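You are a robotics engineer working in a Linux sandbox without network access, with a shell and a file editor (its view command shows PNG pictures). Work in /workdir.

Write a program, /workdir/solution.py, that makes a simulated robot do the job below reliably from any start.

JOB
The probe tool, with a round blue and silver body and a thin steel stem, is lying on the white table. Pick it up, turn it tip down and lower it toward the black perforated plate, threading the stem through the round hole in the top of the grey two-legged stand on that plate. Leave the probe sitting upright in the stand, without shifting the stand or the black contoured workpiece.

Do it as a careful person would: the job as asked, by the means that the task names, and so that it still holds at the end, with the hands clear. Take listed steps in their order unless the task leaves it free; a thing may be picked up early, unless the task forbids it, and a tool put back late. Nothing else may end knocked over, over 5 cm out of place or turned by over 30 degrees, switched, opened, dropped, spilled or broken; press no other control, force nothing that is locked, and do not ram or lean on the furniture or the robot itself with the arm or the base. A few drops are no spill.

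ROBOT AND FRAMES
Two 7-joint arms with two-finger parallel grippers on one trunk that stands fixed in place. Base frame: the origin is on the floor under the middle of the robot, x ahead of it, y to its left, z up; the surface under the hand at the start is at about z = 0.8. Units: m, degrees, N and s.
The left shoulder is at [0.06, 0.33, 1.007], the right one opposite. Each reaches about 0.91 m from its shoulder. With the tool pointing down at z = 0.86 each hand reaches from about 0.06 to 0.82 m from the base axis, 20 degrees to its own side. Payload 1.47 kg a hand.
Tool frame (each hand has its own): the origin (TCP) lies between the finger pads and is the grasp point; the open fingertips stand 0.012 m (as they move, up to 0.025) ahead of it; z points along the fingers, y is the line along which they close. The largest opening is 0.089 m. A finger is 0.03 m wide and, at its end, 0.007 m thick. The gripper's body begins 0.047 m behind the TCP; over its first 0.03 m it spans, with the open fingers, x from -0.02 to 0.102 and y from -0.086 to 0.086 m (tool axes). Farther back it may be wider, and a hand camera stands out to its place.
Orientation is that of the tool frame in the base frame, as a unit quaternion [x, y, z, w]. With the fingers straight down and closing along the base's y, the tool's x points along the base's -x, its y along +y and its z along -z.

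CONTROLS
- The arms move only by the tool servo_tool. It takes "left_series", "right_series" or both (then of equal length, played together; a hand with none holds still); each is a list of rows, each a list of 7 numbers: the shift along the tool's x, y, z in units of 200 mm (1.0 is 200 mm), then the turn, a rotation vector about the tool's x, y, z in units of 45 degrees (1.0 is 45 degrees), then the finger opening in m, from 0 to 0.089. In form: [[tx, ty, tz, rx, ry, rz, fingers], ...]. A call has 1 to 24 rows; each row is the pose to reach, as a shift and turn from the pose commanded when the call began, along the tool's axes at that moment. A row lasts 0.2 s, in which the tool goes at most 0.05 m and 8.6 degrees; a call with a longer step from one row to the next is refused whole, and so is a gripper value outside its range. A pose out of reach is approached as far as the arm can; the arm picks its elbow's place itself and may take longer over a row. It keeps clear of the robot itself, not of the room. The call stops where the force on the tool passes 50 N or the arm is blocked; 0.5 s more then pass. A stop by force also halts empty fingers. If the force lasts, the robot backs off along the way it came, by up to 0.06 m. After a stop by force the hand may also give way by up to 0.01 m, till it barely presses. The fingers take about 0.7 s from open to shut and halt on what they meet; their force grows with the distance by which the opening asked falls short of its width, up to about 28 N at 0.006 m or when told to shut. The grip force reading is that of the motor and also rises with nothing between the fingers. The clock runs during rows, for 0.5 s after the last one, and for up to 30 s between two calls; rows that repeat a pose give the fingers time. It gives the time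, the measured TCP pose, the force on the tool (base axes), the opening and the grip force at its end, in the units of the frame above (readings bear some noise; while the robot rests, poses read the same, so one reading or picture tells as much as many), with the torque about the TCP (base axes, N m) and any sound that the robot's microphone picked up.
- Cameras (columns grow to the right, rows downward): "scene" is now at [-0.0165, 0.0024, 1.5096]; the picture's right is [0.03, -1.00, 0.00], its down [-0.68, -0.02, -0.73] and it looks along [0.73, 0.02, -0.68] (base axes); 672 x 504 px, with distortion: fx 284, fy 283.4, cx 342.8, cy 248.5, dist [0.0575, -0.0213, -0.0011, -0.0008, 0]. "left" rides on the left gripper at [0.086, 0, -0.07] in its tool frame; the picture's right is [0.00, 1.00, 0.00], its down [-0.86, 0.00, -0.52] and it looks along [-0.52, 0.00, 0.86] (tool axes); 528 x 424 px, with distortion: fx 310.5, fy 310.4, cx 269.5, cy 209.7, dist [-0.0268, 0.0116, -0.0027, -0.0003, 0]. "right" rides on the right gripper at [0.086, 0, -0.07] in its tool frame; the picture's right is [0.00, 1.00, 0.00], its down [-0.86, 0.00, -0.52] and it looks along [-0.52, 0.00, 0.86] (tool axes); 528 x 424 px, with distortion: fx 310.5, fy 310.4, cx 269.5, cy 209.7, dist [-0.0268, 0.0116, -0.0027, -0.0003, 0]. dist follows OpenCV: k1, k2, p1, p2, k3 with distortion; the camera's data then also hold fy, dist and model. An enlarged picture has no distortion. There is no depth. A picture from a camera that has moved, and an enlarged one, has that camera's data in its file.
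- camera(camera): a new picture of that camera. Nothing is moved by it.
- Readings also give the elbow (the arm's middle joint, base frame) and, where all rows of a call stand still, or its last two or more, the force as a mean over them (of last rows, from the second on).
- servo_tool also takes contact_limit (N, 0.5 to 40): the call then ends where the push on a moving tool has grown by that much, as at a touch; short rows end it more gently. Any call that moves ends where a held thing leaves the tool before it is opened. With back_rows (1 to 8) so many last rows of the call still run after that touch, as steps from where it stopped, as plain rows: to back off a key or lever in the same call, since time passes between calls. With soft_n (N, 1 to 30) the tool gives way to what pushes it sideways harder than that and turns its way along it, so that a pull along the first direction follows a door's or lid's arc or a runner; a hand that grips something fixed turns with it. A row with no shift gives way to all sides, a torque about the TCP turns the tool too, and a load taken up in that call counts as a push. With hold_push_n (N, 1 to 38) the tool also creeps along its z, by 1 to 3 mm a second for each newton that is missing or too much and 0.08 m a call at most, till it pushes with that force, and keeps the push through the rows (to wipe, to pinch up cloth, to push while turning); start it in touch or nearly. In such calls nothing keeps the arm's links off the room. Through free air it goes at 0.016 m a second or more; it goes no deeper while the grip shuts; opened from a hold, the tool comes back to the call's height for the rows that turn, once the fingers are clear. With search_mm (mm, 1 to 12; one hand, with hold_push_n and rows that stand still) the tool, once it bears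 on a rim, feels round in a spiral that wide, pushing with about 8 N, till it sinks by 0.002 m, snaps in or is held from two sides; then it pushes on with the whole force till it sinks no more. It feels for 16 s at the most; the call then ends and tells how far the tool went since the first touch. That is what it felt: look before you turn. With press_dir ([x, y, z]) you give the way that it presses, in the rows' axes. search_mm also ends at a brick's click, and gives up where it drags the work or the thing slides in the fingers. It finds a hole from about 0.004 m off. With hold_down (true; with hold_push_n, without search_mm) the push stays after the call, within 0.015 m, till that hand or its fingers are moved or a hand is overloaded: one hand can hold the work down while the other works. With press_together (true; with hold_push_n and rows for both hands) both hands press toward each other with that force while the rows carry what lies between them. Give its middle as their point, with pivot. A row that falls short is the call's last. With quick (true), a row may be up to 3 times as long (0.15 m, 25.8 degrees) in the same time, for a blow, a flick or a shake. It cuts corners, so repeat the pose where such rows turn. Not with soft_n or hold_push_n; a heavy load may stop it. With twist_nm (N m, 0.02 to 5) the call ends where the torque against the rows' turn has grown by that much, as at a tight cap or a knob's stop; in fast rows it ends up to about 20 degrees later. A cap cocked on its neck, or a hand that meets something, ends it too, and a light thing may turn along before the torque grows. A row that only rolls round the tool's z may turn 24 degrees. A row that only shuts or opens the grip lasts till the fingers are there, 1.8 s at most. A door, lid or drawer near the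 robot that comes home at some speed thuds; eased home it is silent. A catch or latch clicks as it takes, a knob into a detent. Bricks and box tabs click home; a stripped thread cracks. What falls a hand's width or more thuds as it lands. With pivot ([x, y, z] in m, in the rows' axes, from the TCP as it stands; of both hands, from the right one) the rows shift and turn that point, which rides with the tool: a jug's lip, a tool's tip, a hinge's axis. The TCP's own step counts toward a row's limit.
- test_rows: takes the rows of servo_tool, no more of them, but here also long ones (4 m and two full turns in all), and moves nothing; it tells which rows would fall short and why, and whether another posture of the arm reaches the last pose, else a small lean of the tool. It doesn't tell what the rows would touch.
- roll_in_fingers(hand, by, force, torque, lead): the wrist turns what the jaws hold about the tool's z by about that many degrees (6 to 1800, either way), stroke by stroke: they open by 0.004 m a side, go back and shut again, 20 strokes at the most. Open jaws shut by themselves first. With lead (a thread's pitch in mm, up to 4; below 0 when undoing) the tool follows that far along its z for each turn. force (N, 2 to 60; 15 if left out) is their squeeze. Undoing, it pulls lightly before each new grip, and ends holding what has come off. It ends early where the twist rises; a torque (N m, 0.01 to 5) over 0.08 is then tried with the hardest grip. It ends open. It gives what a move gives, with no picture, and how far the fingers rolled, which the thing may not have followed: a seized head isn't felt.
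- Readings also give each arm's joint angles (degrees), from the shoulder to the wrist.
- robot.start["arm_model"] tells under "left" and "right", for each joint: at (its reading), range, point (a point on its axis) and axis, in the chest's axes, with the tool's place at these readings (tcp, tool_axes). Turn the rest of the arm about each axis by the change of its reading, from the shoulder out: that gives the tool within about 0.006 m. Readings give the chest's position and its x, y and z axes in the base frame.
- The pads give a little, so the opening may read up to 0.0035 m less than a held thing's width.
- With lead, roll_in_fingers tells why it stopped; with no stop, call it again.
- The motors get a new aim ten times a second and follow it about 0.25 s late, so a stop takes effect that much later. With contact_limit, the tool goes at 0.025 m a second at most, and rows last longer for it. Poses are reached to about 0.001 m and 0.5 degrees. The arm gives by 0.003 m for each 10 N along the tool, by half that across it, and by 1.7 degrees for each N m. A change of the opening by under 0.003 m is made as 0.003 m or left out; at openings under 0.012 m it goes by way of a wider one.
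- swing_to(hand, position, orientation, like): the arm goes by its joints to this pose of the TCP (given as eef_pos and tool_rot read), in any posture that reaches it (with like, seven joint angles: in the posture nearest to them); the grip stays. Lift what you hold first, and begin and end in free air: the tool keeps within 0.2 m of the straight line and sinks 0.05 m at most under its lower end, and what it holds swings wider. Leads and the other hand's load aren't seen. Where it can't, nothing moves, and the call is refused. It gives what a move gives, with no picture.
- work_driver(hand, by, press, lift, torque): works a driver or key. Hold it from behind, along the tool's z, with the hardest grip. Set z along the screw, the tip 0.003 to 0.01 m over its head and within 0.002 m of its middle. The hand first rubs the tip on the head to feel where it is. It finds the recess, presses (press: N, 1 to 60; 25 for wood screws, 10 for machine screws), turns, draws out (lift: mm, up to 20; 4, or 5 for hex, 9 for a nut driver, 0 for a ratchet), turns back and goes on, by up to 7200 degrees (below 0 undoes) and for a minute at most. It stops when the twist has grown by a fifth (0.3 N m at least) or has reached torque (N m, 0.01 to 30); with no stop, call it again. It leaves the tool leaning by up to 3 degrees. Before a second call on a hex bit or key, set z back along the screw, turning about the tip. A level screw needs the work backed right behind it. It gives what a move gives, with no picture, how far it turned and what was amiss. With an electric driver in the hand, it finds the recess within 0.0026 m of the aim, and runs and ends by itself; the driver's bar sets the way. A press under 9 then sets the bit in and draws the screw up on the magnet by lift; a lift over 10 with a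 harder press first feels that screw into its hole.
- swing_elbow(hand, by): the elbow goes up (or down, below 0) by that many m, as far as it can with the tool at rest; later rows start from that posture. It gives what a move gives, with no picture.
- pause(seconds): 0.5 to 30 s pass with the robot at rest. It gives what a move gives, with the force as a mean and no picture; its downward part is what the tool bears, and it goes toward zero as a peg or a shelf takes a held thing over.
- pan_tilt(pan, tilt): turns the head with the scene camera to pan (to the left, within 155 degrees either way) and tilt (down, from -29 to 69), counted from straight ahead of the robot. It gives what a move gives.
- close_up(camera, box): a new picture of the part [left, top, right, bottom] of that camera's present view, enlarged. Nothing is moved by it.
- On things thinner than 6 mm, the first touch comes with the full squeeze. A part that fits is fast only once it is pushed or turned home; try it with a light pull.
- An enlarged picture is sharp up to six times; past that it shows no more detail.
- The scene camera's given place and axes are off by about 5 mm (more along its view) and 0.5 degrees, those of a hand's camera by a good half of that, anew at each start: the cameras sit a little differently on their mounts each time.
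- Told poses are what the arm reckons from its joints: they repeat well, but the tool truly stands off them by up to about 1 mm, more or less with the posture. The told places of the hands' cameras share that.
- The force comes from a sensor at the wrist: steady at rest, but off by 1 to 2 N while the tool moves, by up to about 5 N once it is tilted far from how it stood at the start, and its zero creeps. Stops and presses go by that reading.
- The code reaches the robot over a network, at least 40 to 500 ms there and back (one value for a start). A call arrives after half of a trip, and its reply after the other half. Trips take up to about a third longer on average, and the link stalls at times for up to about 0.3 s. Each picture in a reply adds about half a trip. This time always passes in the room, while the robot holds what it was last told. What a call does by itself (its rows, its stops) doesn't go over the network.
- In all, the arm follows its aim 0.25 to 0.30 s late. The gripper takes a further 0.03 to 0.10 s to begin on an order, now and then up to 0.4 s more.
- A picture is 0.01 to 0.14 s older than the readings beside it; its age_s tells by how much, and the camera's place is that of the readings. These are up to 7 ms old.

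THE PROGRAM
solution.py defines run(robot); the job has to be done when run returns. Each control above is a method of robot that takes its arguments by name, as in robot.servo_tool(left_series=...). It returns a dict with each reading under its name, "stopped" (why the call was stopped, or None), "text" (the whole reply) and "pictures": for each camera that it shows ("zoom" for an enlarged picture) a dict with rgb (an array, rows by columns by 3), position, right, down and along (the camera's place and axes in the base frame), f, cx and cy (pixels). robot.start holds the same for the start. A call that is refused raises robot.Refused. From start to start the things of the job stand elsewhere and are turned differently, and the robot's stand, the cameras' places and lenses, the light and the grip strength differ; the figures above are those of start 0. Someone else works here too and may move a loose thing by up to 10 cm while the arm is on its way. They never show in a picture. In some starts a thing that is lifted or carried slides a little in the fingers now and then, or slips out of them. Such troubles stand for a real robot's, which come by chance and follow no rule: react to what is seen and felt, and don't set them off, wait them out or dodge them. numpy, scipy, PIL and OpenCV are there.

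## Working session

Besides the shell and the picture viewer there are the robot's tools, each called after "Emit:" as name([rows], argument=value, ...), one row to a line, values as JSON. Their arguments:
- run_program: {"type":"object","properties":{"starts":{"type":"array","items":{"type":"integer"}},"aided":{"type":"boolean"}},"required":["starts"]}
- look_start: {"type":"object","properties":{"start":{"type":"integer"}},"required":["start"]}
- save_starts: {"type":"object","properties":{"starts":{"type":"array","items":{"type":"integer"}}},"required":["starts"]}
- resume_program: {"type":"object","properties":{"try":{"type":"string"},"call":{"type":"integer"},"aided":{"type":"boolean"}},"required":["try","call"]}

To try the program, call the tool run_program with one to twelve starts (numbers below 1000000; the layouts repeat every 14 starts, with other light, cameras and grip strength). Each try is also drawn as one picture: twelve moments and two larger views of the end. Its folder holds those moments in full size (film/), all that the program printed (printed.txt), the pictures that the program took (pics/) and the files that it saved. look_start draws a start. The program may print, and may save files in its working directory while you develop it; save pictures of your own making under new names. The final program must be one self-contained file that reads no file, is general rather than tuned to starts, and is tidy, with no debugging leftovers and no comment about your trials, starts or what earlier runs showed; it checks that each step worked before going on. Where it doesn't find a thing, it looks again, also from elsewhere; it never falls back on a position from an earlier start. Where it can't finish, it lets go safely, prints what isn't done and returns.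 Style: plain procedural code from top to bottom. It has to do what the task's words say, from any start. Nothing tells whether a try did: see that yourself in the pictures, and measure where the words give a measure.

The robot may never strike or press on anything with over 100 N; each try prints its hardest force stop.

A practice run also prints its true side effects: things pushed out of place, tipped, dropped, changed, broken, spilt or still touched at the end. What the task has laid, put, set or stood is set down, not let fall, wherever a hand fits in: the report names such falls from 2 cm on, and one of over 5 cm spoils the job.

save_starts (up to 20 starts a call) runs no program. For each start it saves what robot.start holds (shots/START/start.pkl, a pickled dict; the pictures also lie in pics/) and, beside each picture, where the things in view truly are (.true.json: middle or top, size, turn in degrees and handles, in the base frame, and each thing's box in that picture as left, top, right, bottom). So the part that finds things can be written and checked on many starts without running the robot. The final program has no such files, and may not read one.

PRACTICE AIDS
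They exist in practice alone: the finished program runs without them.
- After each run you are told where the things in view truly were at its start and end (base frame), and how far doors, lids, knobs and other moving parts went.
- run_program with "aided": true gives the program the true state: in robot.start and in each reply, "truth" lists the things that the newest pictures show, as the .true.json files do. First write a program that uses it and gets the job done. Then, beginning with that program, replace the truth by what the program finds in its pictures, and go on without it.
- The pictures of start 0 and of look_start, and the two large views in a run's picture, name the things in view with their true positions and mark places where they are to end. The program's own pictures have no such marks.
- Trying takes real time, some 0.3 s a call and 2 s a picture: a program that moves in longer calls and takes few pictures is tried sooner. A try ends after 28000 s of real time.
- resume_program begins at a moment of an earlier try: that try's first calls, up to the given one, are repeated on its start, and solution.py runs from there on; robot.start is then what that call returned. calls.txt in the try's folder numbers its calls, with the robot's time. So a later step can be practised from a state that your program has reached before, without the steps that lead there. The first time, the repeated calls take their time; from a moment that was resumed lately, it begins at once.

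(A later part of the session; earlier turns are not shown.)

```bash
cd /workdir; wc -l solution.py; sed -n 1,330p solution.py
```

```text
767 solution.py
"""Picks up the probe tool and seats it, tip down, in the two-legged stand.

One hand (the holder) carries the probe, while the head and the camera of the other hand (the watcher) look
at the stand. Things are found by fitting their outlines to the edges in enlarged pictures. Lengths are in m.
"""
import cv2
import numpy as np
from numpy.lib.stride_tricks import sliding_window_view
from scipy.ndimage import map_coordinates
from scipy.optimize import least_squares
from scipy.spatial.transform import Rotation

BASE = np.eye(3)
UP = BASE[2]
TABLE = 0.8
SIDE = {"left": 1, "right": -1}
OTHER = {"left": "right", "right": "left"}
OPEN, SHUT = 0.089, 0.0
GRID = 0.0014  # step of the coarse search in pictures

# The stand. Its origin is the middle of the hole on the top face; x runs from leg to leg.
STAND_HEIGHT = 0.18
TOP_HALF, TOP_CORNER, TOP_THICK = np.array([0.044, 0.034]), 0.012, 0.01
HOLE_RADIUS = 0.01885
LEG_AT, LEG_RADIUS, LEG_END = 0.034, 0.005, -0.15

# The probe. Its origin is the middle of the blue band; z runs along the stem, away from the tip.
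BODY_RADIUS, BAND_HALF, TIP = 0.032, 0.0101, 0.1765
PROBE_DRUMS = [(-0.0185, 0.022, BODY_RADIUS), (-0.025, -0.02, 0.0269), (-0.0644, -0.025, 0.0154),
               (-0.145, -0.0644, 0.0035), (-0.158, -0.148, 0.0055), (-0.1638, -0.158, 0.0086),
               (-0.176, -0.1642, 0.0035)]  # lower end, upper end, radius
PROBE_RINGS = [(0.0237, 0.0306), (BAND_HALF, BODY_RADIUS), (-BAND_HALF, BODY_RADIUS), (-0.0644, 0.0154),
               (-0.1641, 0.0085), (-0.1762, 0.003)]  # height, radius

# Heights of the probe's origin over the hole: tip just clear, tip through, collar just clear, and at rest.
ABOVE, ENTERED, THREADED, SEATED = TIP + 0.018, 0.14, 0.08, 0.0269
LEAN = np.radians(6)  # the probe's top leans back so far while it is high, which spares reach

# Boxes (tool frame, mirrored in y) round a hand that holds the probe; they hide what lies behind them.
HAND_BOXES = [((-0.017, 0.03, -0.05), (0.017, 0.052, 0.027)), ((-0.019, 0.03, -0.1), (0.019, 0.088, -0.012)),
              ((-0.03, 0.0, -0.25), (0.03, 0.05, -0.04))]

# Joint angles (degrees, the same for both arms) with the elbow high and the wrist far from its limits.
PARK_POSTURE = [30, -25, -25, 95, -10, 105, 0]
WATCH_POSTURE = [20, 45, -30, 85, 120, 90, -120]

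latest = {}  # the newest readings
cameras = {}  # each camera's data; those of the hands in their tool frames
held = {}  # the hand on the probe, the probe's origin and axis in its tool frame, where it lay and how it came


class Trouble(Exception):
    """A step did not work."""


# ---- Geometry

def unit(v):
    return np.asarray(v, float) / np.linalg.norm(v)


def frame(z, x):
    """Axes (as columns) with the given z, and x as near to the given one as it can be."""
    z = unit(z)
    x = unit(x - np.dot(x, z) * z)
    return np.column_stack([x, np.cross(z, x), z])


def turn(rotvec):
    return Rotation.from_rotvec(rotvec).as_matrix()


def heading(angle):
    return np.array([np.cos(angle), np.sin(angle), 0.0])


def angle_between(a, b):
    return np.degrees(np.arccos(np.clip(np.dot(a, b), -1, 1)))


def camera_axes(pic):
    return np.column_stack([pic["right"], pic["down"], pic["along"]])


def project(pic, points):
    """Pixels of base frame points, without lens distortion, as in an enlarged picture."""
    c = (points - pic["position"]) @ camera_axes(pic)
    return pic["f"] * c[..., :2] / np.maximum(c[..., 2:], 0.01) + [pic["cx"], pic["cy"]]


def onto_plane(pic, pixel, point, normal):
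    ray = camera_axes(pic) @ [(pixel[0] - pic["cx"]) / pic["f"], (pixel[1] - pic["cy"]) / pic["f"], 1.0]
    return pic["position"] + ray * np.dot(point - pic["position"], normal) / np.dot(ray, normal)


def in_picture(pic, pixels):
    return np.all((pixels > 2) & (pixels < np.array(pic["rgb"].shape[1::-1]) - 3), axis=-1)


# ---- Shapes: edges are rows of point and tangent, solids tell which points lie inside

def segment(a, b, spacing):
    count = max(1, round(np.linalg.norm(b - a) / spacing))
    share = (np.arange(count)[:, None] + 0.5) / count
    return np.hstack([a + share * (b - a), np.tile(unit(b - a), (count, 1))])


def ring(height, radius, spacing):
    angle = np.linspace(0, 2 * np.pi, max(10, round(2 * np.pi * radius / spacing)), endpoint=False)
    c, s, zero = np.cos(angle), np.sin(angle), 0 * angle
    return np.column_stack([radius * c, radius * s, zero + height, -s, c, zero])


def flanks(x, low, high, radius, eye, spacing):
    """The two outline edges of an upright cylinder at (x, 0), as seen from eye."""
    facing = np.arctan2(eye[1], eye[0] - x)
    spread = np.arccos(radius / max(np.hypot(eye[0] - x, eye[1]), radius))
    feet = [[x, 0, 0] + radius * heading(facing + side * spread) for side in (-1, 1)]
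    return np.vstack([segment(foot + low * UP, foot + high * UP, spacing) for foot in feet])


def probe_edges(eye, spacing):
    return np.vstack([flanks(0.0, low, high, radius, eye, spacing) for low, high, radius in PROBE_DRUMS]
                     + [ring(height, radius, 1.5 * spacing) for height, radius in PROBE_RINGS])


def probe_solid(p):
    out, z = np.hypot(p[..., 0], p[..., 1]) + 0.0004, p[..., 2]
    return np.any([(z > low + 0.0002) & (z < high) & (out < radius) for low, high, radius in PROBE_DRUMS], axis=0)


def stand_edges(eye, spacing):
    corners = [np.append((TOP_HALF - TOP_CORNER) * signs, 0) + TOP_CORNER * heading(np.radians(90 * k + angle))
               for k, signs in enumerate([(1, 1), (-1, 1), (-1, -1), (1, -1)]) for angle in (0, 30, 60, 90)]
    top = np.vstack([segment(corners[k - 1], corners[k], spacing) for k in range(len(corners))]
                    + [ring(0.0, HOLE_RADIUS, 0.6 * spacing)])
    legs = [flanks(x, LEG_END, -TOP_THICK, LEG_RADIUS, eye, 2 * spacing) for x in (-LEG_AT, LEG_AT)]
    return np.vstack([top, top - [0, 0, TOP_THICK, 0, 0, 0]] + legs)


def stand_solid(p):
    x, y, z = np.abs(p[..., 0]), np.abs(p[..., 1]), p[..., 2]
    beyond = np.hypot(np.maximum(x - TOP_HALF[0] + TOP_CORNER, 0), np.maximum(y - TOP_HALF[1] + TOP_CORNER, 0))
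    top = (np.abs(z + TOP_THICK / 2) < TOP_THICK / 2 - 0.0001) & (beyond < TOP_CORNER - 0.0005)
    legs = (z < -TOP_THICK) & (np.hypot(x - LEG_AT, y) < LEG_RADIUS - 0.0004)
    return top & (np.hypot(x, y) > HOLE_RADIUS + 0.0003) | legs


def hand_solid(p):
    p = np.stack([p[..., 0], np.abs(p[..., 1]), p[..., 2]], axis=-1)
    return np.any([np.all((p >= low) & (p <= high), axis=-1) for low, high in HAND_BOXES], axis=0)


def probe_at(p, R, leeway):
    """leeway is how far a fit may shift (m) and turn (rad) the thing along and about its own axes."""
    return {"edges": probe_edges, "solid": probe_solid, "p": p, "R": R, "leeway": np.array(leeway)}


def stand_at(x, y, angle):
    return {"edges": stand_edges, "solid": stand_solid, "p": np.array([x, y, TABLE + STAND_HEIGHT]),
            "R": turn(angle * UP), "leeway": np.array([0.03, 0.03, 0.002, 1e-4, 1e-4, 0.5])}


# ---- Fitting shapes to pictures

def visible_edges(pic, thing, others, spacing):
    """Points and tangents (base frame) of the edges that neither the thing itself nor the others hide."""
    edges = thing["edges"]((pic["position"] - thing["p"]) @ thing["R"], spacing)
    points, tangents = edges[:, :3] @ thing["R"].T + thing["p"], edges[:, 3:] @ thing["R"].T
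    rays = pic["position"] - points
    rays /= np.linalg.norm(rays, axis=1, keepdims=True)
    path = points[:, None] + rays[:, None] * (np.linspace(0.04, 0.4, 44) ** 2)[:, None]
    hidden = np.any([body["solid"]((path - body["p"]) @ body["R"]) for body in [thing, *others]], axis=(0, 2))
    return points[~hidden], tangents[~hidden]


def edge_pixels(pic, points, tangents):
    """Pixels of edge points, and the edges' normals there."""
    pixels = project(pic, points)
    along = project(pic, points + 1e-4 * tangents) - pixels
    along /= np.linalg.norm(along, axis=1, keepdims=True) + 1e-12
    return pixels, np.column_stack([-along[:, 1], along[:, 0]])


def slopes(pic, shrink):
    """Each colour's gradients to the right and downward, and the light level to weigh them against."""
    rgb = cv2.resize(pic["rgb"].astype(np.float32), None, fx=1 / shrink, fy=1 / shrink, interpolation=cv2.INTER_AREA)
    rgb = cv2.GaussianBlur(rgb, (0, 0), 0.6)
    level = 2 * np.sqrt((cv2.GaussianBlur(rgb.mean(axis=2), (0, 0), 2) + 8) * max(np.percentile(rgb, 90), 60))
    return cv2.Sobel(rgb, -1, 1, 0, scale=1 / 8), cv2.Sobel(rgb, -1, 0, 1, scale=1 / 8), level.astype(np.float32)


def edge_maps(pic, shrink, margin):
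    """For twelve directions, how clear an edge the shrunken picture has at each pixel."""
    gx, gy, level = slopes(pic, shrink)
    maps = []
    for angle in np.arange(12) * np.pi / 12:
        across = np.linalg.norm(gx * np.cos(angle) + gy * np.sin(angle), axis=2)
        along = np.linalg.norm(gy * np.cos(angle) - gx * np.sin(angle), axis=2)
        clear = np.maximum(across - 1.5 * along, 0) / level
        clear = cv2.GaussianBlur(clear / (clear + 0.04), (0, 0), 0.9).astype(np.float32)
        maps.append(np.pad(clear - 0.6 * cv2.blur(clear, (15, 15)), margin))
    return np.array(maps)


def votes(pic, guesses, others, shifts):
    """How well the edges of each guess, after each of the shifts, agree with the picture."""
    depth = max(0.1, np.median([np.dot(guess["p"] - pic["position"], pic["along"]) for guess in guesses]))
    shrink = max(1.0, GRID * pic["f"] / depth)
    half = int(np.ceil(np.abs(shifts @ camera_axes(pic)[:, :2]).max() * pic["f"] / depth / shrink)) + 1
    windows = sliding_window_view(edge_maps(pic, shrink, 2 * half), (2 * half + 1, 2 * half + 1), axis=(1, 2))
    scores = []
    for guess in guesses:
        pixels, normals = edge_pixels(pic, *visible_edges(pic, guess, others, 0.005))
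        cells = np.round((pixels + 0.5) / shrink - 0.5).astype(int) + half
        inside = np.all((cells >= 0) & (cells < windows.shape[2:0:-1]), axis=1)
        bins = np.round(np.arctan2(normals[:, 1], normals[:, 0]) * 12 / np.pi).astype(int) % 12
        total = windows[bins[inside], cells[inside, 1], cells[inside, 0]].sum(axis=0)
        moves = (project(pic, guess["p"] + shifts) - project(pic, guess["p"])) / shrink
        scores.append(map_coordinates(total, moves[:, ::-1].T + half, order=1))
    return np.array(scores)


def match(pic, gradients, points, tangents, window):
    """For each edge point: its pixel, its normal, the way to the picture's edge, and that edge's clearness."""
    pixels, normals = edge_pixels(pic, points, tangents)
    steps = np.arange(-np.ceil(2 * window) - 1, np.ceil(2 * window) + 2) / 2
    spots = (pixels[:, None] + steps[:, None] * normals[:, None]).astype(np.float32)
    gx, gy, level = (cv2.remap(g, spots[..., 0], spots[..., 1], cv2.INTER_CUBIC) for g in gradients)
    nx, ny = normals[:, 0, None, None], normals[:, 1, None, None]
    across, along = np.linalg.norm(gx * nx + gy * ny, axis=2), np.linalg.norm(gy * nx - gx * ny, axis=2)
    before, here, after = across[:, :-2], across[:, 1:-1], across[:, 2:]
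    clear = (here - 1.5 * along[:, 1:-1]) / np.maximum(level[:, 1:-1], 1) - 0.004
    clear = np.maximum(clear, 0) * ((here > before) & (here >= after))
    clear = clear / (clear + 0.025)
    best = np.arange(len(pixels)), np.argmax(clear * np.exp(-(steps[1:-1] / window) ** 2), axis=1)
    bend = np.minimum(before[best] - 2 * here[best] + after[best], -1e-9)
    way = steps[1:-1][best[1]] + 0.25 * np.clip((before[best] - after[best]) / bend, -1, 1)
    return pixels, normals, way, clear[best] * in_picture(pic, pixels)


def adjusted(things, pics, changes):
    """The things and the pictures' cameras, each shifted and turned by its row of changes."""
    bodies = [dict(thing, p=thing["p"] + thing["R"] @ change[:3], R=thing["R"] @ turn(change[3:]))
              for thing, change in zip(things, changes)]
    views = []
    for pic, change in zip(pics, changes[len(things):]):
        right, down, along = (turn(change[3:]) @ camera_axes(pic)).T
        views.append(dict(pic, position=pic["position"] + change[:3], right=right, down=down, along=along))
    return bodies, views


def misfit(x, scales, things, pics, pairs):
    bodies, views = adjusted(things, pics, x.reshape(-1, 6) * scales)
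    return np.concatenate([x] + [
        weights * np.sum((project(views[j], own @ bodies[i]["R"].T + bodies[i]["p"]) - goals) * normals, axis=1)
        for i, j, own, goals, normals, weights in pairs])


def fit(pics, things, screens=()):
    """Fits the things to all pictures at once, letting each camera sit a little off its told place.

    Gives the things anew, each with "views" (the pictures with their cameras set right), "hits" (how many
    of its edge points they show) and "seen" (the share of them).
    """
    gradients = [slopes(pic, 1.0) for pic in pics]
    scales = np.array([thing["leeway"] for thing in things] + [[0.002] * 3 + [0.004] * 3] * len(pics))
    x = np.zeros(scales.size)
    bodies, views = things, pics
    for width in (0.003, 0.003, 0.002, 0.0015, 0.001, 0.0007, 0.0007):
        pairs, hits, expected = [], np.zeros(len(things)), np.zeros(len(things))
        for i, j in np.ndindex(len(things), len(pics)):
            body, view = bodies[i], views[j]
            points, tangents = visible_edges(view, body, [*bodies[:i], *bodies[i + 1:], *screens], 0.002)
            if len(points) == 0:
                continue
            window = np.clip(width * view["f"] / np.linalg.norm(body["p"] - view["position"]), 1.5, 20)
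            pixels, normals, way, clear = match(view, gradients[j], points, tangents, window)
            weights = 2 * clear / window / np.sqrt(1 + (2.5 * way / window) ** 2)
            pairs.append((i, j, (points - body["p"]) @ body["R"], pixels + way[:, None] * normals, normals, weights))
            hits[i] += np.sum((clear > 0.25) & (np.abs(way) < 0.6 * window))
            expected[i] += max(np.sum(in_picture(view, pixels)), 0.7 * len(points))
        x = least_squares(misfit, x, args=(scales, things, pics, pairs), max_nfev=3).x
        bodies, views = adjusted(things, pics, x.reshape(-1, 6) * scales)
    return [dict(body, views=views, hits=hits[i], seen=hits[i] / max(expected[i], 60)) for i, body in enumerate(bodies)]


def best_fit(pics, guesses, others, axes, reach, least):
    """Shifts the guesses by up to reach along the axes and fits the best; None if too few edges show."""
    if not guesses:
        return None
    steps = np.meshgrid(*[GRID * np.arange(-round(far / GRID), round(far / GRID) + 1) for far in reach])
    shifts = np.reshape(steps, (3, -1)).T @ axes.T
    scores = sum(votes(pic, guesses, others, shifts) for pic in pics)
    starts = [dict(guesses[k], p=guesses[k]["p"] + shifts[np.argmax(scores[k])])
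              for k in np.argsort(-scores.max(axis=1))[:3]]
    fits = [fit(pics, [start], others)[0] for start in starts]
    return max((thing for thing in fits if thing["seen"] >= least), key=lambda thing: thing["hits"], default=None)


# ---- Finding things in pictures

def stand_anywhere(pic):
    """Tries the stand in every turn wherever the picture is dark, as its foot and the plate are."""
    grey = cv2.medianBlur(np.ascontiguousarray(pic["rgb"].max(axis=2)), 15)
    feet = np.array([[x, y, TABLE + 0.025] for x in np.arange(0.5, 1.05, 0.04) for y in np.arange(-0.5, 0.5, 0.04)])
    feet = feet[in_picture(pic, project(pic, feet))]
    columns, rows = project(pic, feet).astype(int).T
    feet = feet[grey[rows, columns] < 0.4 * np.percentile(grey, 90)]
    guesses = [stand_at(x, y, angle) for x, y, _ in feet for angle in np.radians(np.arange(0, 180, 15))]
    return best_fit([pic], guesses, [], BASE, (0.024, 0.024, 0), 0.45)


def stand_near(pics, stand, screens=()):
    guess = stand_at(*stand["p"][:2], np.arctan2(stand["R"][1, 0], stand["R"][0, 0]))
    return best_fit(pics, [guess], screens, BASE, (0.025, 0.025, 0), 0.45)


def blueness(pic):
    rgb = cv2.GaussianBlur(pic["rgb"].astype(np.float32), (0, 0), 0.8)
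    grey = rgb.sum(axis=2)
    red, _, blue = np.moveaxis(rgb / np.median(rgb[grey >= np.percentile(grey, 75)], axis=0), 2, 0)
    return (blue - red) / (blue + red + 0.25)


def blue_spots(pic):
    """Places over the table that may be the blue band of the lying probe, the bluest first."""
    blue = blueness(pic)
    count, labels, stats, middles = cv2.connectedComponentsWithStats((blue > 0.2).astype(np.uint8))
    spots = []
```

```bash
cd /workdir; sed -n 330,767p solution.py
```

```text
    spots = []
    for k in range(1, count):
        spot = onto_plane(pic, middles[k], (TABLE + 1.7 * BODY_RADIUS) * UP, UP)
        depth = np.dot(spot - pic["position"], pic["along"])
        area = stats[k, cv2.CC_STAT_AREA] * (depth / pic["f"]) ** 2
        if depth > 0 and 1e-4 < area < 4e-3 and 0.1 < spot[0] < 1.1 and abs(spot[1]) < 0.8:
            spots.append((blue[labels == k].mean() * min(area, 5e-4), spot))
    return [spot for _, spot in sorted(spots, key=lambda item: -item[0])[:4]]


def lying_probe(pic, spot):
    """The probe that lies, turned any way, with its band near the spot; the camera's height may be off."""
    guesses = []
    for angle in np.radians(np.arange(0, 360, 4)):
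        facing = 0.75 * BODY_RADIUS * frame(heading(angle), pic["position"] - spot)[:, 0]
        for height in TABLE + BODY_RADIUS + np.linspace(-0.01, 0.01, 5):
            middle = onto_plane(pic, project(pic, spot), height * UP + facing, UP) - facing
            guesses.append(probe_at(middle, frame(heading(angle), UP), [0.004, 0.03, 0.03, 0.3, 0.02, 1e-4]))
    return best_fit([pic], guesses, [], BASE, (0.025, 0.025, 0), 0.45)


def probe_in_stand(pics, stand):
    """The probe that stands about upright in the stand, or None."""
    guess = probe_at(stand["p"] + 0.04 * UP, stand["R"], [0.01, 0.01, 0.03, 0.1, 0.1, 1e-4])
    return best_fit(pics, [guess], [stand], BASE, (0.007, 0.007, 0.025), 0.55)


def probe_in_hand(pics, hand, stand):
    """The held probe, which may have slid and tilted between the pads."""
    guesses = [probe_at(hand["p"] + slide * hand["R"][:, 0], hand["R"] @ turn([0, np.radians(90 + tilt), 0]),
                        [0.02, 0.003, 0.02, 0.015, 0.2, 1e-4])
               for tilt in np.arange(-24, 25, 1.5) for slide in np.arange(-0.03, 0.02, 0.007)]
    return best_fit(pics, guesses, [stand, hand], hand["R"], (0.004, 0.011, 0.02), 0.5)


# ---- Moving and looking

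def tool(hand):
    """The hand's measured pose, as a thing that can hide others."""
    return {"solid": hand_solid, "p": np.array(latest[hand + "_eef_pos"]),
            "R": Rotation.from_quat(latest[hand + "_tool_rot"]).as_matrix()}


def shoulder(hand):
    return np.array([0.06, 0.33 * SIDE[hand], 1.007])


def bearing(hand, point):
    """Direction of the point from the hand's shoulder (rad)."""
    way = point - shoulder(hand)
    return np.arctan2(way[1], way[0])


def holding(hand):
    return abs(latest[hand + "_gripper_width"] - 2 * BODY_RADIUS) < 0.006


def glide(robot, hand, p, R, grip, stride=0.035, rotvec=None, **options):
    """Moves the tool straight to a pose, by stride a row at most; tells why it was stopped, or None."""
    start = tool(hand)
    if rotvec is None:
        rotvec = Rotation.from_matrix(start["R"].T @ R).as_rotvec()
    count = max(1, int(np.ceil(max(np.linalg.norm(p - start["p"]) / stride, np.linalg.norm(rotvec) / 0.12))))
    shares = np.arange(count + 1) / count
    for first in range(0, count, 24):
        begin = shares[first]
        shift = (p - start["p"]) @ start["R"] @ turn(begin * rotvec)
        rows = [[*((share - begin) * shift / 0.2), *((share - begin) * rotvec / (np.pi / 4)), grip]
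                for share in shares[first + 1:first + 25]]
        latest.update(robot.servo_tool(**{hand + "_series": np.array(rows).tolist()}, **options))
        if latest["stopped"]:
            break
    return latest["stopped"]


def go(robot, hand, p, R, grip, **options):
    """A move that has to arrive. It goes on after a touch that leaves no force, since the reading wavers."""
    before = np.array(latest[hand + "_contact_force"])
    for _ in range(3):
        stopped = glide(robot, hand, p, R, grip, **options)
        if not stopped or "contact_limit" not in options:
            break
        if np.linalg.norm(latest[hand + "_contact_force"] - before) > 1.5:
            break
    if grip == SHUT and not holding(hand):
        raise Trouble("the probe is not in the fingers")
    if stopped:
        raise Trouble(f"the {hand} hand was {stopped}")
    at = tool(hand)
    if np.linalg.norm(at["p"] - p) > 0.005 or Rotation.from_matrix(at["R"].T @ R).magnitude() > 0.035:
        raise Trouble(f"the {hand} hand does not reach {np.round(p, 3)}")


def point_down(robot, hand, p, x, grip):
    """Goes to p with the fingers down and the tool's x along x, rolling the way that the wrist allows."""
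    R, start = frame(-UP, x), tool(hand)["R"]
    rotvec = Rotation.from_matrix(start.T @ R).as_rotvec()
    wrist = latest[hand + "_joint angles"][6] - SIDE[hand] * np.degrees(rotvec[2])
    if abs(wrist) > 175:
        rotvec = rotvec - 2 * np.pi * unit(rotvec)
    go(robot, hand, p, R, grip, rotvec=rotvec)


def swing(robot, hand, p, R, posture):
    """Moves the empty hand through free air by the joints, so that the arm ends near a roomy posture.

    Where no such way is found, to that pose or to one a little higher, the hand goes straight there.
    """
    for rise in (0.0, 0.005, 0.015, 0.03):
        try:
            latest.update(robot.swing_to(hand=hand, position=(p + rise * UP).tolist(), like=posture,
                                         orientation=Rotation.from_matrix(R).as_quat().tolist()))
        except robot.Refused:
            continue
        if latest["stopped"]:
            raise Trouble(f"the {hand} hand was {latest['stopped']}")
        return
    go(robot, hand, p, R, OPEN)


def park(robot, hand):
    """Takes the empty hand back, up and aside, fingers down, out of the head camera's view."""
    at = tool(hand)
    clear = np.append(at["p"][:2] - 0.12 * at["R"][:2, 2], 1.15)
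    if at["p"][2] < 1.14 and glide(robot, hand, clear, at["R"], OPEN):
        raise Trouble(f"the {hand} hand was {latest['stopped']}")
    swing(robot, hand, np.array([0.38, 0.4 * SIDE[hand], 1.22]), frame(-UP, BASE[0]), PARK_POSTURE)


def note_cameras(start):
    for hand in SIDE:
        pic, at = start["pictures"][hand], tool(hand)
        cameras[hand] = dict(pic, position=(pic["position"] - at["p"]) @ at["R"],
                             **{axis: pic[axis] @ at["R"] for axis in ("right", "down", "along")})


def turn_head(robot, pan, tilt):
    latest.update(robot.pan_tilt(pan=pan, tilt=tilt))
    cameras["scene"] = robot.camera(camera="scene")["pictures"]["scene"]


def whole_view(robot, camera):
    """All that the camera sees, without distortion."""
    height, width = cameras[camera]["rgb"].shape[:2]
    return robot.close_up(camera=camera, box=[0, 0, width, height])["pictures"]["zoom"]


def look(robot, camera, points, margin):
    """An enlarged picture that takes in the points and a margin round them."""
    data, points = cameras[camera], np.array(points)
    if camera in SIDE:
        at = tool(camera)
        points = (points - at["p"]) @ at["R"]
    pixels, limits = project(data, points), np.array(data["rgb"].shape[1::-1])
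    border = margin * data["f"] / np.linalg.norm(points.mean(axis=0) - data["position"])
    size = limits * min(1.0, np.max((np.ptp(pixels, axis=0) + 2 * border) / limits))
    corner = np.clip((pixels.min(axis=0) + pixels.max(axis=0) - size) / 2, 0, limits - size)
    return robot.close_up(camera=camera, box=[int(value) for value in (*corner, *(corner + size))])["pictures"]["zoom"]


def look_again(robot, watcher, stand, points):
    """New pictures from the watcher and the head, whose cameras stand as the stand's last fit found them."""
    keys = ("position", "right", "down", "along")
    return [dict(look(robot, camera, points, 0.025), **{key: view[key] for key in keys})
            for camera, view in zip((watcher, "scene"), stand["views"])]


def watch(robot, watcher, stand, angle):
    """Aims the watcher's camera at the hole, from angle (degrees) outside its shoulder's line."""
    along = unit(heading(bearing(watcher, stand["p"]) + SIDE[OTHER[watcher]] * np.radians(angle)) - 0.45 * UP)
    R = frame(along, UP) @ frame(cameras[watcher]["along"], -cameras[watcher]["down"]).T
    swing(robot, watcher, stand["p"] - 0.35 * along - R @ cameras[watcher]["position"], R, WATCH_POSTURE)


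# ---- The steps of the job

def find_stand(robot):
    for pan in (0, 25, -25):
        turn_head(robot, pan, 42)
        stand = stand_anywhere(look(robot, "scene", [0.82 * heading(np.radians(pan)) + 0.9 * UP], 0.3))
        if stand:
            return stand
    raise Trouble("the stand is not in sight")


def find_probe(robot):
    for pan, tilt in ((0, 52), (30, 48), (-30, 48)):
        turn_head(robot, pan, tilt)
        for spot in blue_spots(whole_view(robot, "scene")):
            probe = lying_probe(look(robot, "scene", [spot], 0.21), spot)
            if probe:
                return probe
    probe = probe_under(robot, "left") or probe_under(robot, "right")
    if probe is None:
        raise Trouble("the probe is not seen lying on the table")
    return probe


def probe_under(robot, hand):
    """The lying probe as the hand's camera sees it, or None."""
    pic = whole_view(robot, hand)
    for spot in blue_spots(pic):
        probe = lying_probe(pic, spot)
        if probe:
            return probe
    return None


def sight_stand(robot, watcher, angle):
    """Brings the stand before the cameras of the watcher and the head, and sets the two right by it."""
    for _ in range(3):
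        stand = find_stand(robot)
        watch(robot, watcher, stand, angle)
        ends = [stand["p"] + 0.06 * UP, stand["p"] + LEG_END * UP]
        finds = [stand_near([look(robot, camera, ends, 0.025)], stand) for camera in (watcher, "scene")]
        if all(finds) and np.linalg.norm(finds[0]["p"] - finds[1]["p"]) < 0.035:
            views = [dict(find["views"][0], position=find["views"][0]["position"] + finds[0]["p"] - find["p"])
                     for find in finds]
            return fit(views, finds[:1])[0]
        park(robot, watcher)
    raise Trouble("the stand does not show clearly")


def pick_up(robot, holder, probe):
    """Grips the lying probe by its body, with the stem on the side away from the camera, and lifts it."""
    height = 0.17
    for _ in range(6):
        point_down(robot, holder, probe["p"] + height * UP, probe["R"][:, 2], OPEN)
        before, probe = probe, probe_under(robot, holder)
        if probe is None:
            raise Trouble("the probe is not where it was seen")
        still = np.linalg.norm(probe["p"] - before["p"]) < 0.025 and np.dot(probe["R"][:, 2], before["R"][:, 2]) > 0.99
        if still and height < 0.1:
            break
        height = 0.07 if still else 0.17
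    else:
        raise Trouble("the probe does not lie still")
    R = frame(-UP, probe["R"][:, 2])
    p = np.append(probe["p"][:2], TABLE + BODY_RADIUS)
    held.update(hand=holder, p=np.zeros(3), axis=BASE[0], bed=(p, R[:, 0]), trail=[], threaded=False)
    go(robot, holder, p + 0.05 * UP, R, OPEN)
    go(robot, holder, p, R, OPEN, stride=0.005, contact_limit=8)
    go(robot, holder, p, R, SHUT)
    go(robot, holder, p + 0.1 * UP, R, SHUT)


def reach_direction(holder, stand):
    """The fingers' direction at the stand: a little inward of the shoulder's line, for the longest reach."""
    return heading(bearing(holder, stand["p"]) - SIDE[holder] * np.radians(12))


def carry_pose(holder, stand, height, back=0.0):
    """The tool's pose that sets the probe's origin height over the hole, or so far back from there."""
    ahead, lean = reach_direction(holder, stand), np.interp(height, [THREADED + 0.015, ENTERED], [0, LEAN])
    axis = UP * np.cos(lean) - ahead * np.sin(lean)
    R = frame(axis, ahead) @ frame(held["axis"], UP).T
    return stand["p"] + height * axis - back * ahead - R @ held["p"], R


def carry(robot, holder, stand, height, back=0.0, **options):
    """Takes the probe there and notes the place for the way back."""
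    go(robot, holder, *carry_pose(holder, stand, height, back), SHUT, **options)
    held["trail"].append((stand, height, back))


def back_off(robot, holder, by):
    at = tool(holder)
    go(robot, holder, at["p"] + by * UP, at["R"], SHUT, stride=0.002)


def turn_tip_down(robot, holder, stand):
    """Turns the lifted probe tip down, well short of the stand."""
    ahead, at = reach_direction(holder, stand), tool(holder)
    if angle_between(at["R"][:, 0], ahead) > 60:
        point_down(robot, holder, at["p"] * [1, 1, 0] + 1.05 * UP, ahead, SHUT)
    carry(robot, holder, stand, ABOVE - 0.03, back=0.28)


def measure(robot, holder, stand):
    """Finds stand and held probe in the same pictures, so that the cameras' own errors cancel out."""
    for _ in range(3):
        hand = tool(holder)
        probe = probe_at(hand["p"] + hand["R"] @ held["p"], frame(hand["R"] @ held["axis"], hand["R"][:, 1]), [])
        ends = [probe["p"] + 0.03 * UP, probe["p"] - TIP * probe["R"][:, 2], stand["p"] - 0.08 * UP]
        stand = stand_near(look_again(robot, OTHER[holder], stand, ends), stand, [hand, probe])
        if stand is None:
            raise Trouble("the stand is not where it was seen")
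        probe = probe_in_hand(stand["views"], hand, stand)
        if probe:
            stand, probe = fit(stand["views"], [stand, probe], [hand])
            held.update(p=(probe["p"] - hand["p"]) @ hand["R"], axis=probe["R"][:, 2] @ hand["R"])
            return stand, probe
        back_off(robot, holder, 0.002)
    raise Trouble("the held probe does not show clearly")


def bring_over(robot, holder, stand):
    """Brings the tip over the hole, with a stop short of the stand to see how the probe is held."""
    carry(robot, holder, stand, ABOVE, back=0.11)
    stand, _ = measure(robot, holder, stand)
    carry(robot, holder, stand, ABOVE, back=0.08)
    carry(robot, holder, stand, ABOVE, stride=0.005, contact_limit=4)
    return stand


def centre(robot, holder, stand):
    """Looks, and sets the probe in line with the hole; gives the stand and the probe's height over it."""
    stand, probe = measure(robot, holder, stand)
    height = np.linalg.norm(probe["p"] - stand["p"])
    carry(robot, holder, stand, height, stride=0.003)
    return stand, height


def lower(robot, holder, stand, heights, stride, limit):
    """Goes down to one height after another; tells whether a touch of limit (N) ended that early."""
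    free = latest[holder + "_contact_force"][2]
    for height in heights:
        stopped = glide(robot, holder, *carry_pose(holder, stand, height), SHUT, stride, contact_limit=limit)
        if not holding(holder):
            raise Trouble("the probe is not in the fingers")
        if stopped or latest[holder + "_contact_force"][2] > free + 4:
            return True
    return False


def thread(robot, holder, stand):
    """Passes the stem through the hole. After a touch it aims anew, since the probe may have slid."""
    for _ in range(5):
        stand, height = centre(robot, holder, stand)
        if not lower(robot, holder, stand, [min(height, ENTERED), THREADED], 0.005, 4):
            held["threaded"] = True
            return stand
        back_off(robot, holder, 0.008)
    raise Trouble("the stem does not go through the hole")


def is_seated(stand, probe):
    way = probe["p"] - stand["p"]
    return way[2] < SEATED + 0.005 and np.linalg.norm(way[:2]) < 0.006 and angle_between(probe["R"][:, 2], UP) < 4


def seat(robot, holder, stand):
    """Lowers the threaded probe until its body rests on the stand; the collar's screws barely pass the hole."""
    for _ in range(8):
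        stand, height = centre(robot, holder, stand)
        lower(robot, holder, stand, np.arange(height - 0.006, SEATED - 0.009, -0.006), 0.0016, 5)
        stand, probe = measure(robot, holder, stand)
        if is_seated(stand, probe):
            return stand
        back_off(robot, holder, 0.005)
    raise Trouble("the probe does not go down into the hole")


def let_go(robot):
    """Opens the fingers and draws them straight back."""
    hand = held["hand"]
    at = tool(hand)
    glide(robot, hand, at["p"], at["R"], OPEN)
    if latest[hand + "_gripper_width"] < OPEN - 0.004:
        latest.update(robot.pause(seconds=1.0))
    held.clear()
    glide(robot, hand, at["p"] - 0.14 * at["R"][:, 2] + 0.01 * UP, at["R"], OPEN, stride=0.02)


def put_back(robot, holder):
    """Takes the probe back along the way it came, and holds it level just over where it lay."""
    for stand, height, back in held["trail"][::-1]:
        go(robot, holder, *carry_pose(holder, stand, height + 0.01, back), SHUT, stride=0.005, contact_limit=6)
    p, axis = held["bed"]
    R = frame(axis, -UP) @ frame(held["axis"], BASE[2]).T
    for height in (0.2, 0.04):
        go(robot, holder, p + height * UP - R @ held["p"], R, SHUT)


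def recover(robot, trouble):
    """Tells the trouble and frees the hand, after lowering the probe until the table or the stand bears it."""
    print(f"Trouble: {trouble}")
    if not held:
        return
    holder = held["hand"]
    if holding(holder) and not held["threaded"]:
        try:
            put_back(robot, holder)
        except (Trouble, robot.Refused) as hindrance:
            print(f"Cannot lay the probe back: {hindrance}")
    if holding(holder):
        at = tool(holder)
        glide(robot, holder, np.append(at["p"][:2], TABLE + 0.015), at["R"], SHUT, stride=0.003, contact_limit=6)
    let_go(robot)


def check_result(robot, watcher, stand):
    """Makes sure that the probe, with the hand gone, sits upright in the stand."""
    for _ in range(2):
        pics = look_again(robot, watcher, stand, [stand["p"] + 0.1 * UP, stand["p"] + LEG_END * UP])
        probe = probe_in_stand(pics, stand)
        if probe and is_seated(stand, probe):
            return
    raise Trouble("the probe is not seen upright in the stand")


def attempt(robot, angle):
    """One go at the whole job, from empty hands, with the watcher looking from that angle."""
    for hand in SIDE:
        park(robot, hand)
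    stand = find_stand(robot)
    holder = "left" if stand["p"][1] >= 0 else "right"
    pick_up(robot, holder, find_probe(robot))
    turn_tip_down(robot, holder, stand)
    stand = sight_stand(robot, OTHER[holder], angle)
    try:
        stand = bring_over(robot, holder, stand)
        stand = thread(robot, holder, stand)
        stand = seat(robot, holder, stand)
        let_go(robot)
    except (Trouble, robot.Refused) as trouble:
        recover(robot, trouble)
    park(robot, holder)
    check_result(robot, OTHER[holder], stand)


def run(robot):
    latest.update(robot.start)
    note_cameras(robot.start)
    for angle in (40, 47, 40, 33):
        try:
            attempt(robot, angle)
            print("Done: the probe sits upright in the stand.")
            break
        except (Trouble, robot.Refused) as trouble:
            recover(robot, trouble)
    else:
        print("Not done: the probe is not seen sitting upright in the stand.")
    for hand in SIDE:
        try:
            park(robot, hand)
        except (Trouble, robot.Refused) as trouble:
            print(f"The {hand} hand is not parked: {trouble}")
```

View /workdir/runs/026_start288/film.png

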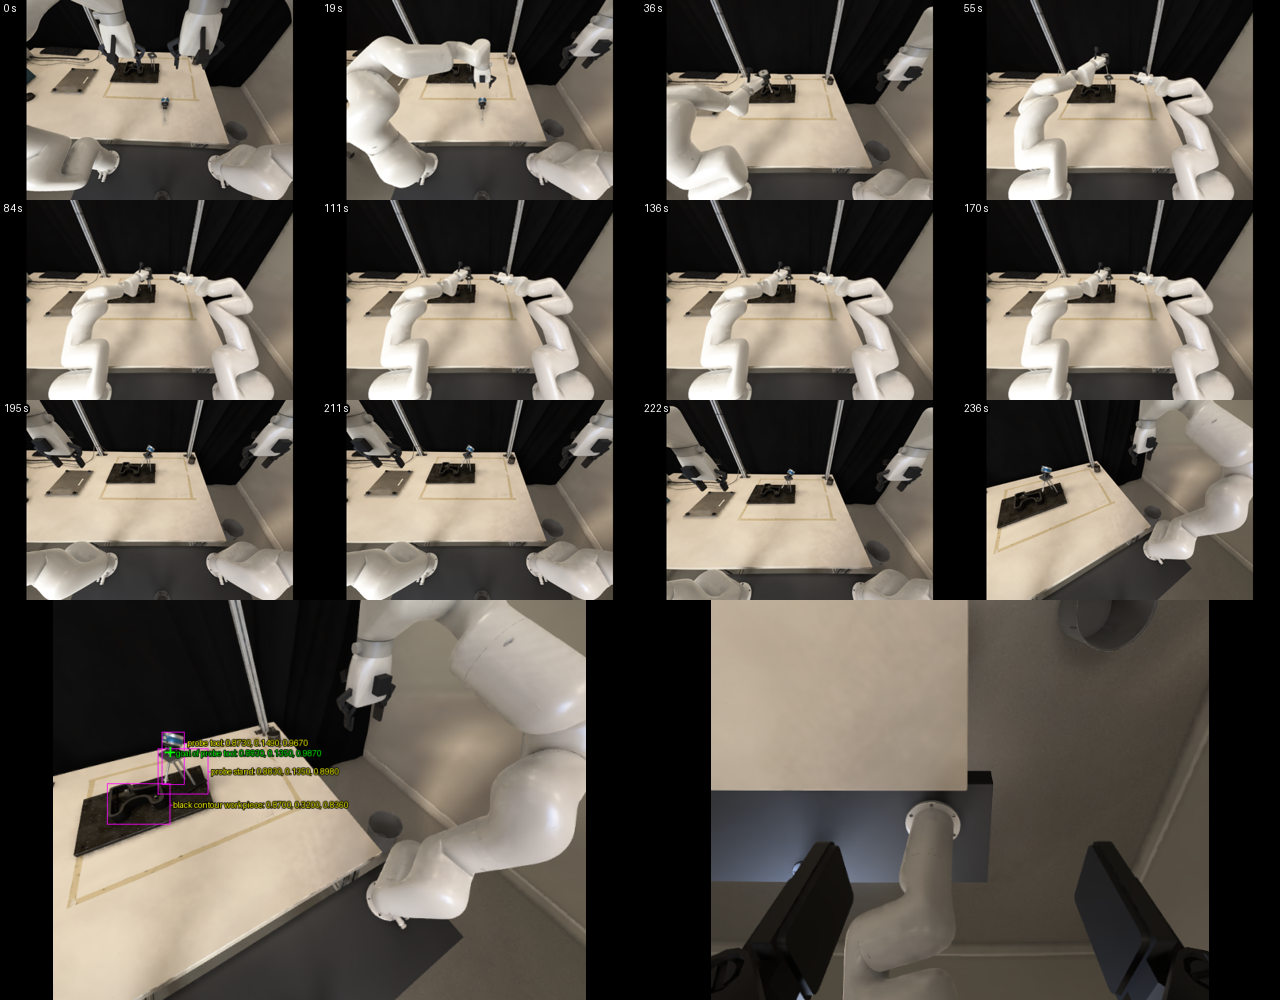

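```bash
cd /workdir; cat dev/hook.py; cat dev/build.sh; cat dev/sel.py
```

```text
# ==== development harness (not part of the final program)
import pickle, traceback, time as _time
_DATA, _LOG = [], []
np.set_printoptions(precision=1, suppress=True, linewidth=200)
_T = {}


def _log(*a):
    _LOG.append("%6.1f " % latest.get("time", 0) + " ".join(str(x) for x in a))


def _truth():
    if "probe tool" not in _T or "probe roller" not in _T:
        return None
    c = np.array(_T["probe tool"]["centre"]); a = unit(c - np.array(_T["probe roller"]["centre"]))
    return np.array(_T["probe stand"]["centre"]) if "probe stand" in _T else None, c + 0.075 * a, a


class _Proxy:
    def __init__(self, robot):
        self.r = robot; self.start = robot.start; self.Refused = robot.Refused
        self.note(robot.start)

    def note(self, r):
        for t in r.get("truth") or []:
            _T[t["name"]] = t

    def __getattr__(self, name):
        f = getattr(self.r, name)
        def call(**k):
            r = f(**k)
            self.note(r)
            if name == "close_up":
                who = [fr.name for fr in traceback.extract_stack()[:-1] if fr.name not in ("look", "look_again", "whole_view", "wrapped", "<module>", "<listcomp>")][-1]
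                S = {k2: v for k2, v in latest.items() if k2 not in ("pictures", "text", "arm_model", "truth")}
                S["truth"] = list(_T.values())
                _DATA.append(("%02d_%s_%s" % (len(_DATA), who, k["camera"]), r["pictures"]["zoom"], S))
                _log("  pic", _DATA[-1][0])
            elif name == "servo_tool" and (r["stopped"] or "contact_limit" in k):
                h = "left" if "left_series" in k else "right"
                _log("  servo", h, np.array(r[h + "_eef_pos"]) * 1000, "F", np.array(r[h + "_contact_force"]), "M", np.round(np.array(r[h + "_moment"]) * 100), "w %.4f" % r[h + "_gripper_width"], (r["stopped"] or "")[:70])
            return r
        return call


def _wrap(name, show):
    f = globals()[name]
    def wrapped(*a, **k):
        try:
            out = f(*a, **k)
        except Exception as e:
            _log(name, "RAISED", repr(e)); raise
        try:
            _log(name, show(out, a))
        except Exception as e:
            _log(name, "show failed", repr(e))
        return out
    globals()[name] = wrapped


def _thing(t):
    return "None" if t is None else "%s seen %.2f ax %s" % (t["p"] * 1000, t.get("seen", -1), t["R"][:, 2] * 100)


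def _measured(out, a):
    if out is None:
        return "None"
    s, p = out
    txt = "rel %s ax %s held %s %s seen %.2f %.2f" % ((p["p"] - s["p"]) * 1000, p["R"][:2, 2] * 100, held["p"] * 1000, held["axis"][1:] * 100, s["seen"], p["seen"])
    t = _truth()
    if t:
        txt += " | err %s axerr %s" % (((p["p"] - s["p"]) - (t[1] - [t[0][0], t[0][1], 0.98])) * 1000, (p["R"][:2, 2] - t[2][:2]) * 100)
    return txt


for _n, _s in dict(find_stand=lambda o, a: _thing(o), find_probe=lambda o, a: _thing(o), probe_under=lambda o, a: _thing(o),
                   sight_stand=lambda o, a: _thing(o) + " elbows %s" % (np.array([latest["left_elbow"][2], latest["right_elbow"][2]]) * 1000), probe_in_stand=lambda o, a: _thing(o) + (" rel %s" % ((o["p"] - a[1]["p"]) * 1000) if o else ""), measure=_measured).items():
    if _n in globals():
        _wrap(_n, _s)
for _n in ("pick_up", "bring_over", "thread", "seat", "let_go", "back_off", "put_back", "take_hold", "attempt", "recover", "park"):
    if _n in globals():
        _wrap(_n, lambda o, a: "done")
_wrap("lower", lambda o, a: "touched" if o else "free")
_run = run
print = lambda *a: _log("PRINT", *a)


def run(robot):
    try:
        _run(_Proxy(robot))
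    except Exception as e:
        _log("CRASH", traceback.format_exc()); __import__("builtins").print("FAILED", repr(e)[:150])
    finally:
        open("log.txt", "w").write("\n".join(_LOG) + "\n")
        pickle.dump(_DATA, open("data.pkl", "wb"))
#!/bin/bash
cd /workdir && cat dev/main.py dev/hook.py > solution.py && python3 -c "import solution" && rm -rf __pycache__
# sel.py out cols width run:idx,idx ...
import sys,pickle,cv2,numpy as np,glob
out=sys.argv[1]; cols=int(sys.argv[2]); W=int(sys.argv[3]); ims=[]
for a in sys.argv[4:]:
    d,ix=a.split(':'); D=pickle.load(open('runs/'+d+'/data.pkl','rb'))
    for k in ix.split(','):
        tag,p,S=D[int(k)]
        i=cv2.resize(p['rgb'][:,:,::-1],(W,int(W*0.78)),interpolation=cv2.INTER_AREA); cv2.putText(i,d.split('_')[-1]+' '+tag,(3,12),0,0.42,(0,255,255),1); ims.append(i)
H=ims[0].shape[0]
M=np.zeros(((len(ims)+cols-1)//cols*H,cols*W,3),np.uint8)
for k,i in enumerate(ims): M[k//cols*H:k//cols*H+H,k%cols*W:k%cols*W+W]=i
cv2.imwrite(out,M)
```

```bash
cd /workdir; python3 - <<'E'
import cv2,numpy as np
ids=[44,53,57,63,67,72,81,91,100,110,119,129]
ims=[]
for k in ids:
    i=cv2.imread('runs/026_start288/pics/%03d_zoom.png'%k); i=cv2.resize(i,(400,320),interpolation=cv2.INTER_AREA); cv2.putText(i,str(k),(3,14),0,0.5,(0,255,255),1); ims.append(i)
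cv2.imwrite('/tmp/m.png',np.vstack([np.hstack(ims[k:k+4]) for k in range(0,12,4)]))
E
bash dev/build.sh
```

```text
(no output)
```

View /tmp/m.png

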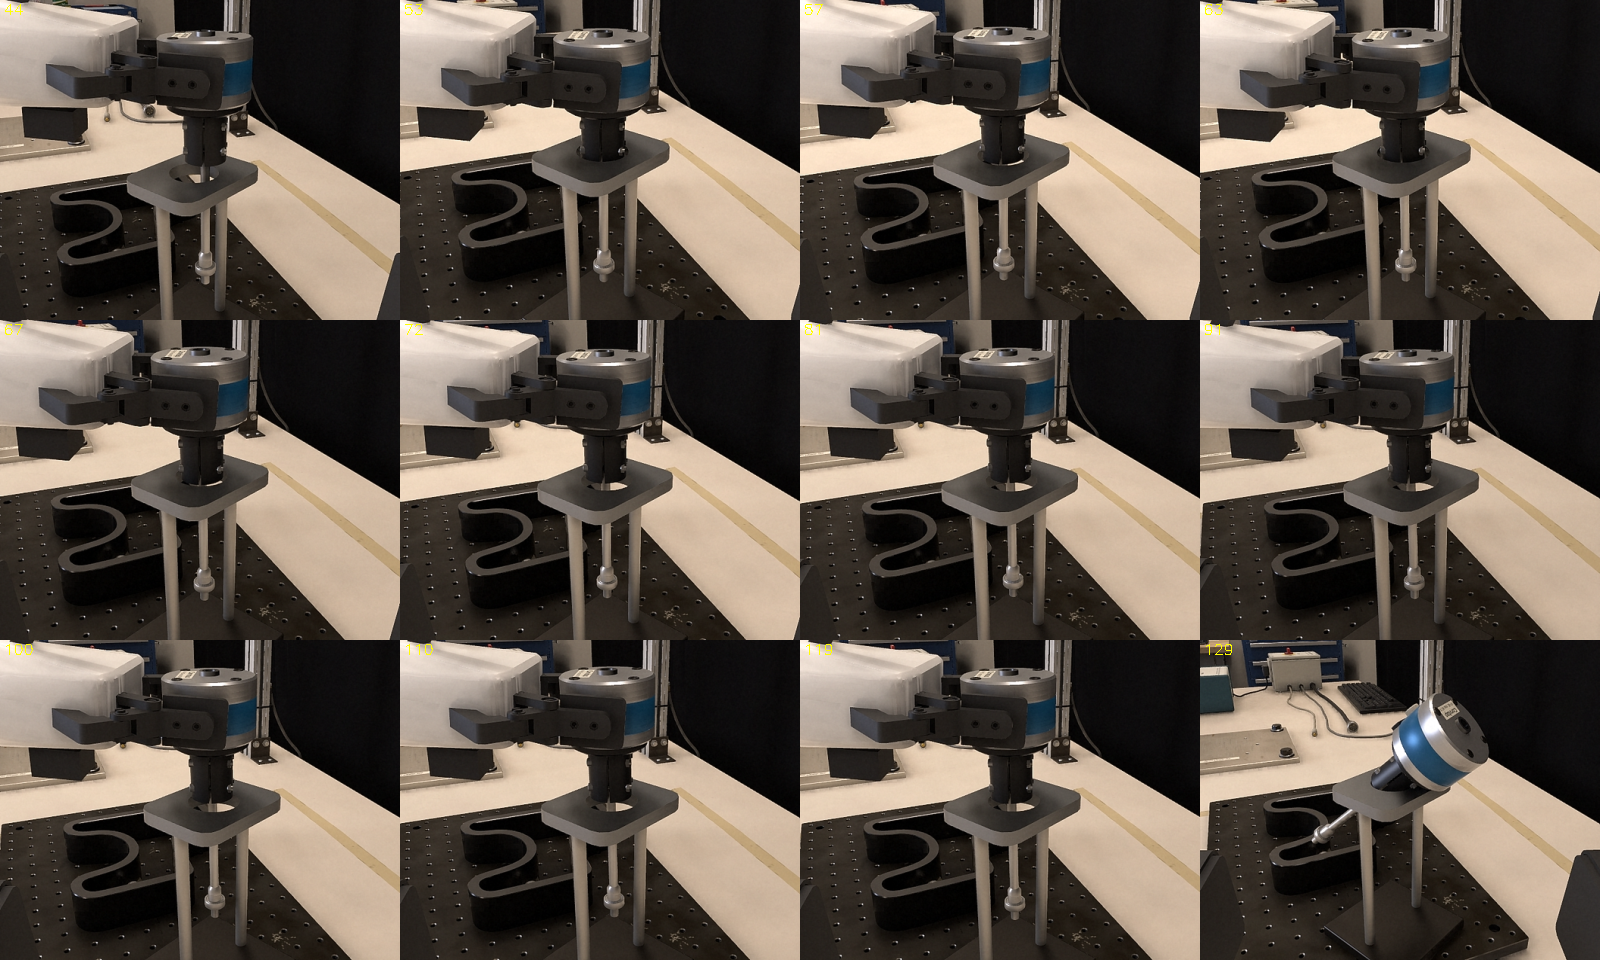

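Emit:
run_program(starts=[288], aided=true)

```text
start 288: the program ran to its end; ended at 107 s after 58 calls; force stops 0; side effects: none; picture: runs/027_start288/film.png
truly, at the start (base frame, m): probe tool middle [0.392, 0.0, 0.832], turned -90.0 degrees; probe stand middle [0.883, 0.134, 0.898], turned 28.0 degrees; black contour workpiece middle [0.87, 0.32, 0.836], turned -89.0 degrees; probe power button middle [0.466, 0.0, 0.865], slid to -0.0 (shut 0.0, open 0.002); probe roller middle [0.305, 0.0, 0.832], turned to -0.0 degrees (shut 0.0, open 360.0)
truly, at the end (base frame, m): probe tool middle [0.882, 0.134, 0.931], turned -115.0 degrees; probe stand middle [0.883, 0.134, 0.898], turned 28.0 degrees; black contour workpiece middle [0.87, 0.32, 0.836], turned -89.0 degrees
truly, parts that move: probe power button slides from 0 (shut) to 2 (open) mm: -0 at the start, -0 to -0 on the way, -0 at the end; probe roller turns from 0 (shut) to 360 (open) degrees: -0 at the start, -0.2 to -0 on the way, -0.2 at the end
```

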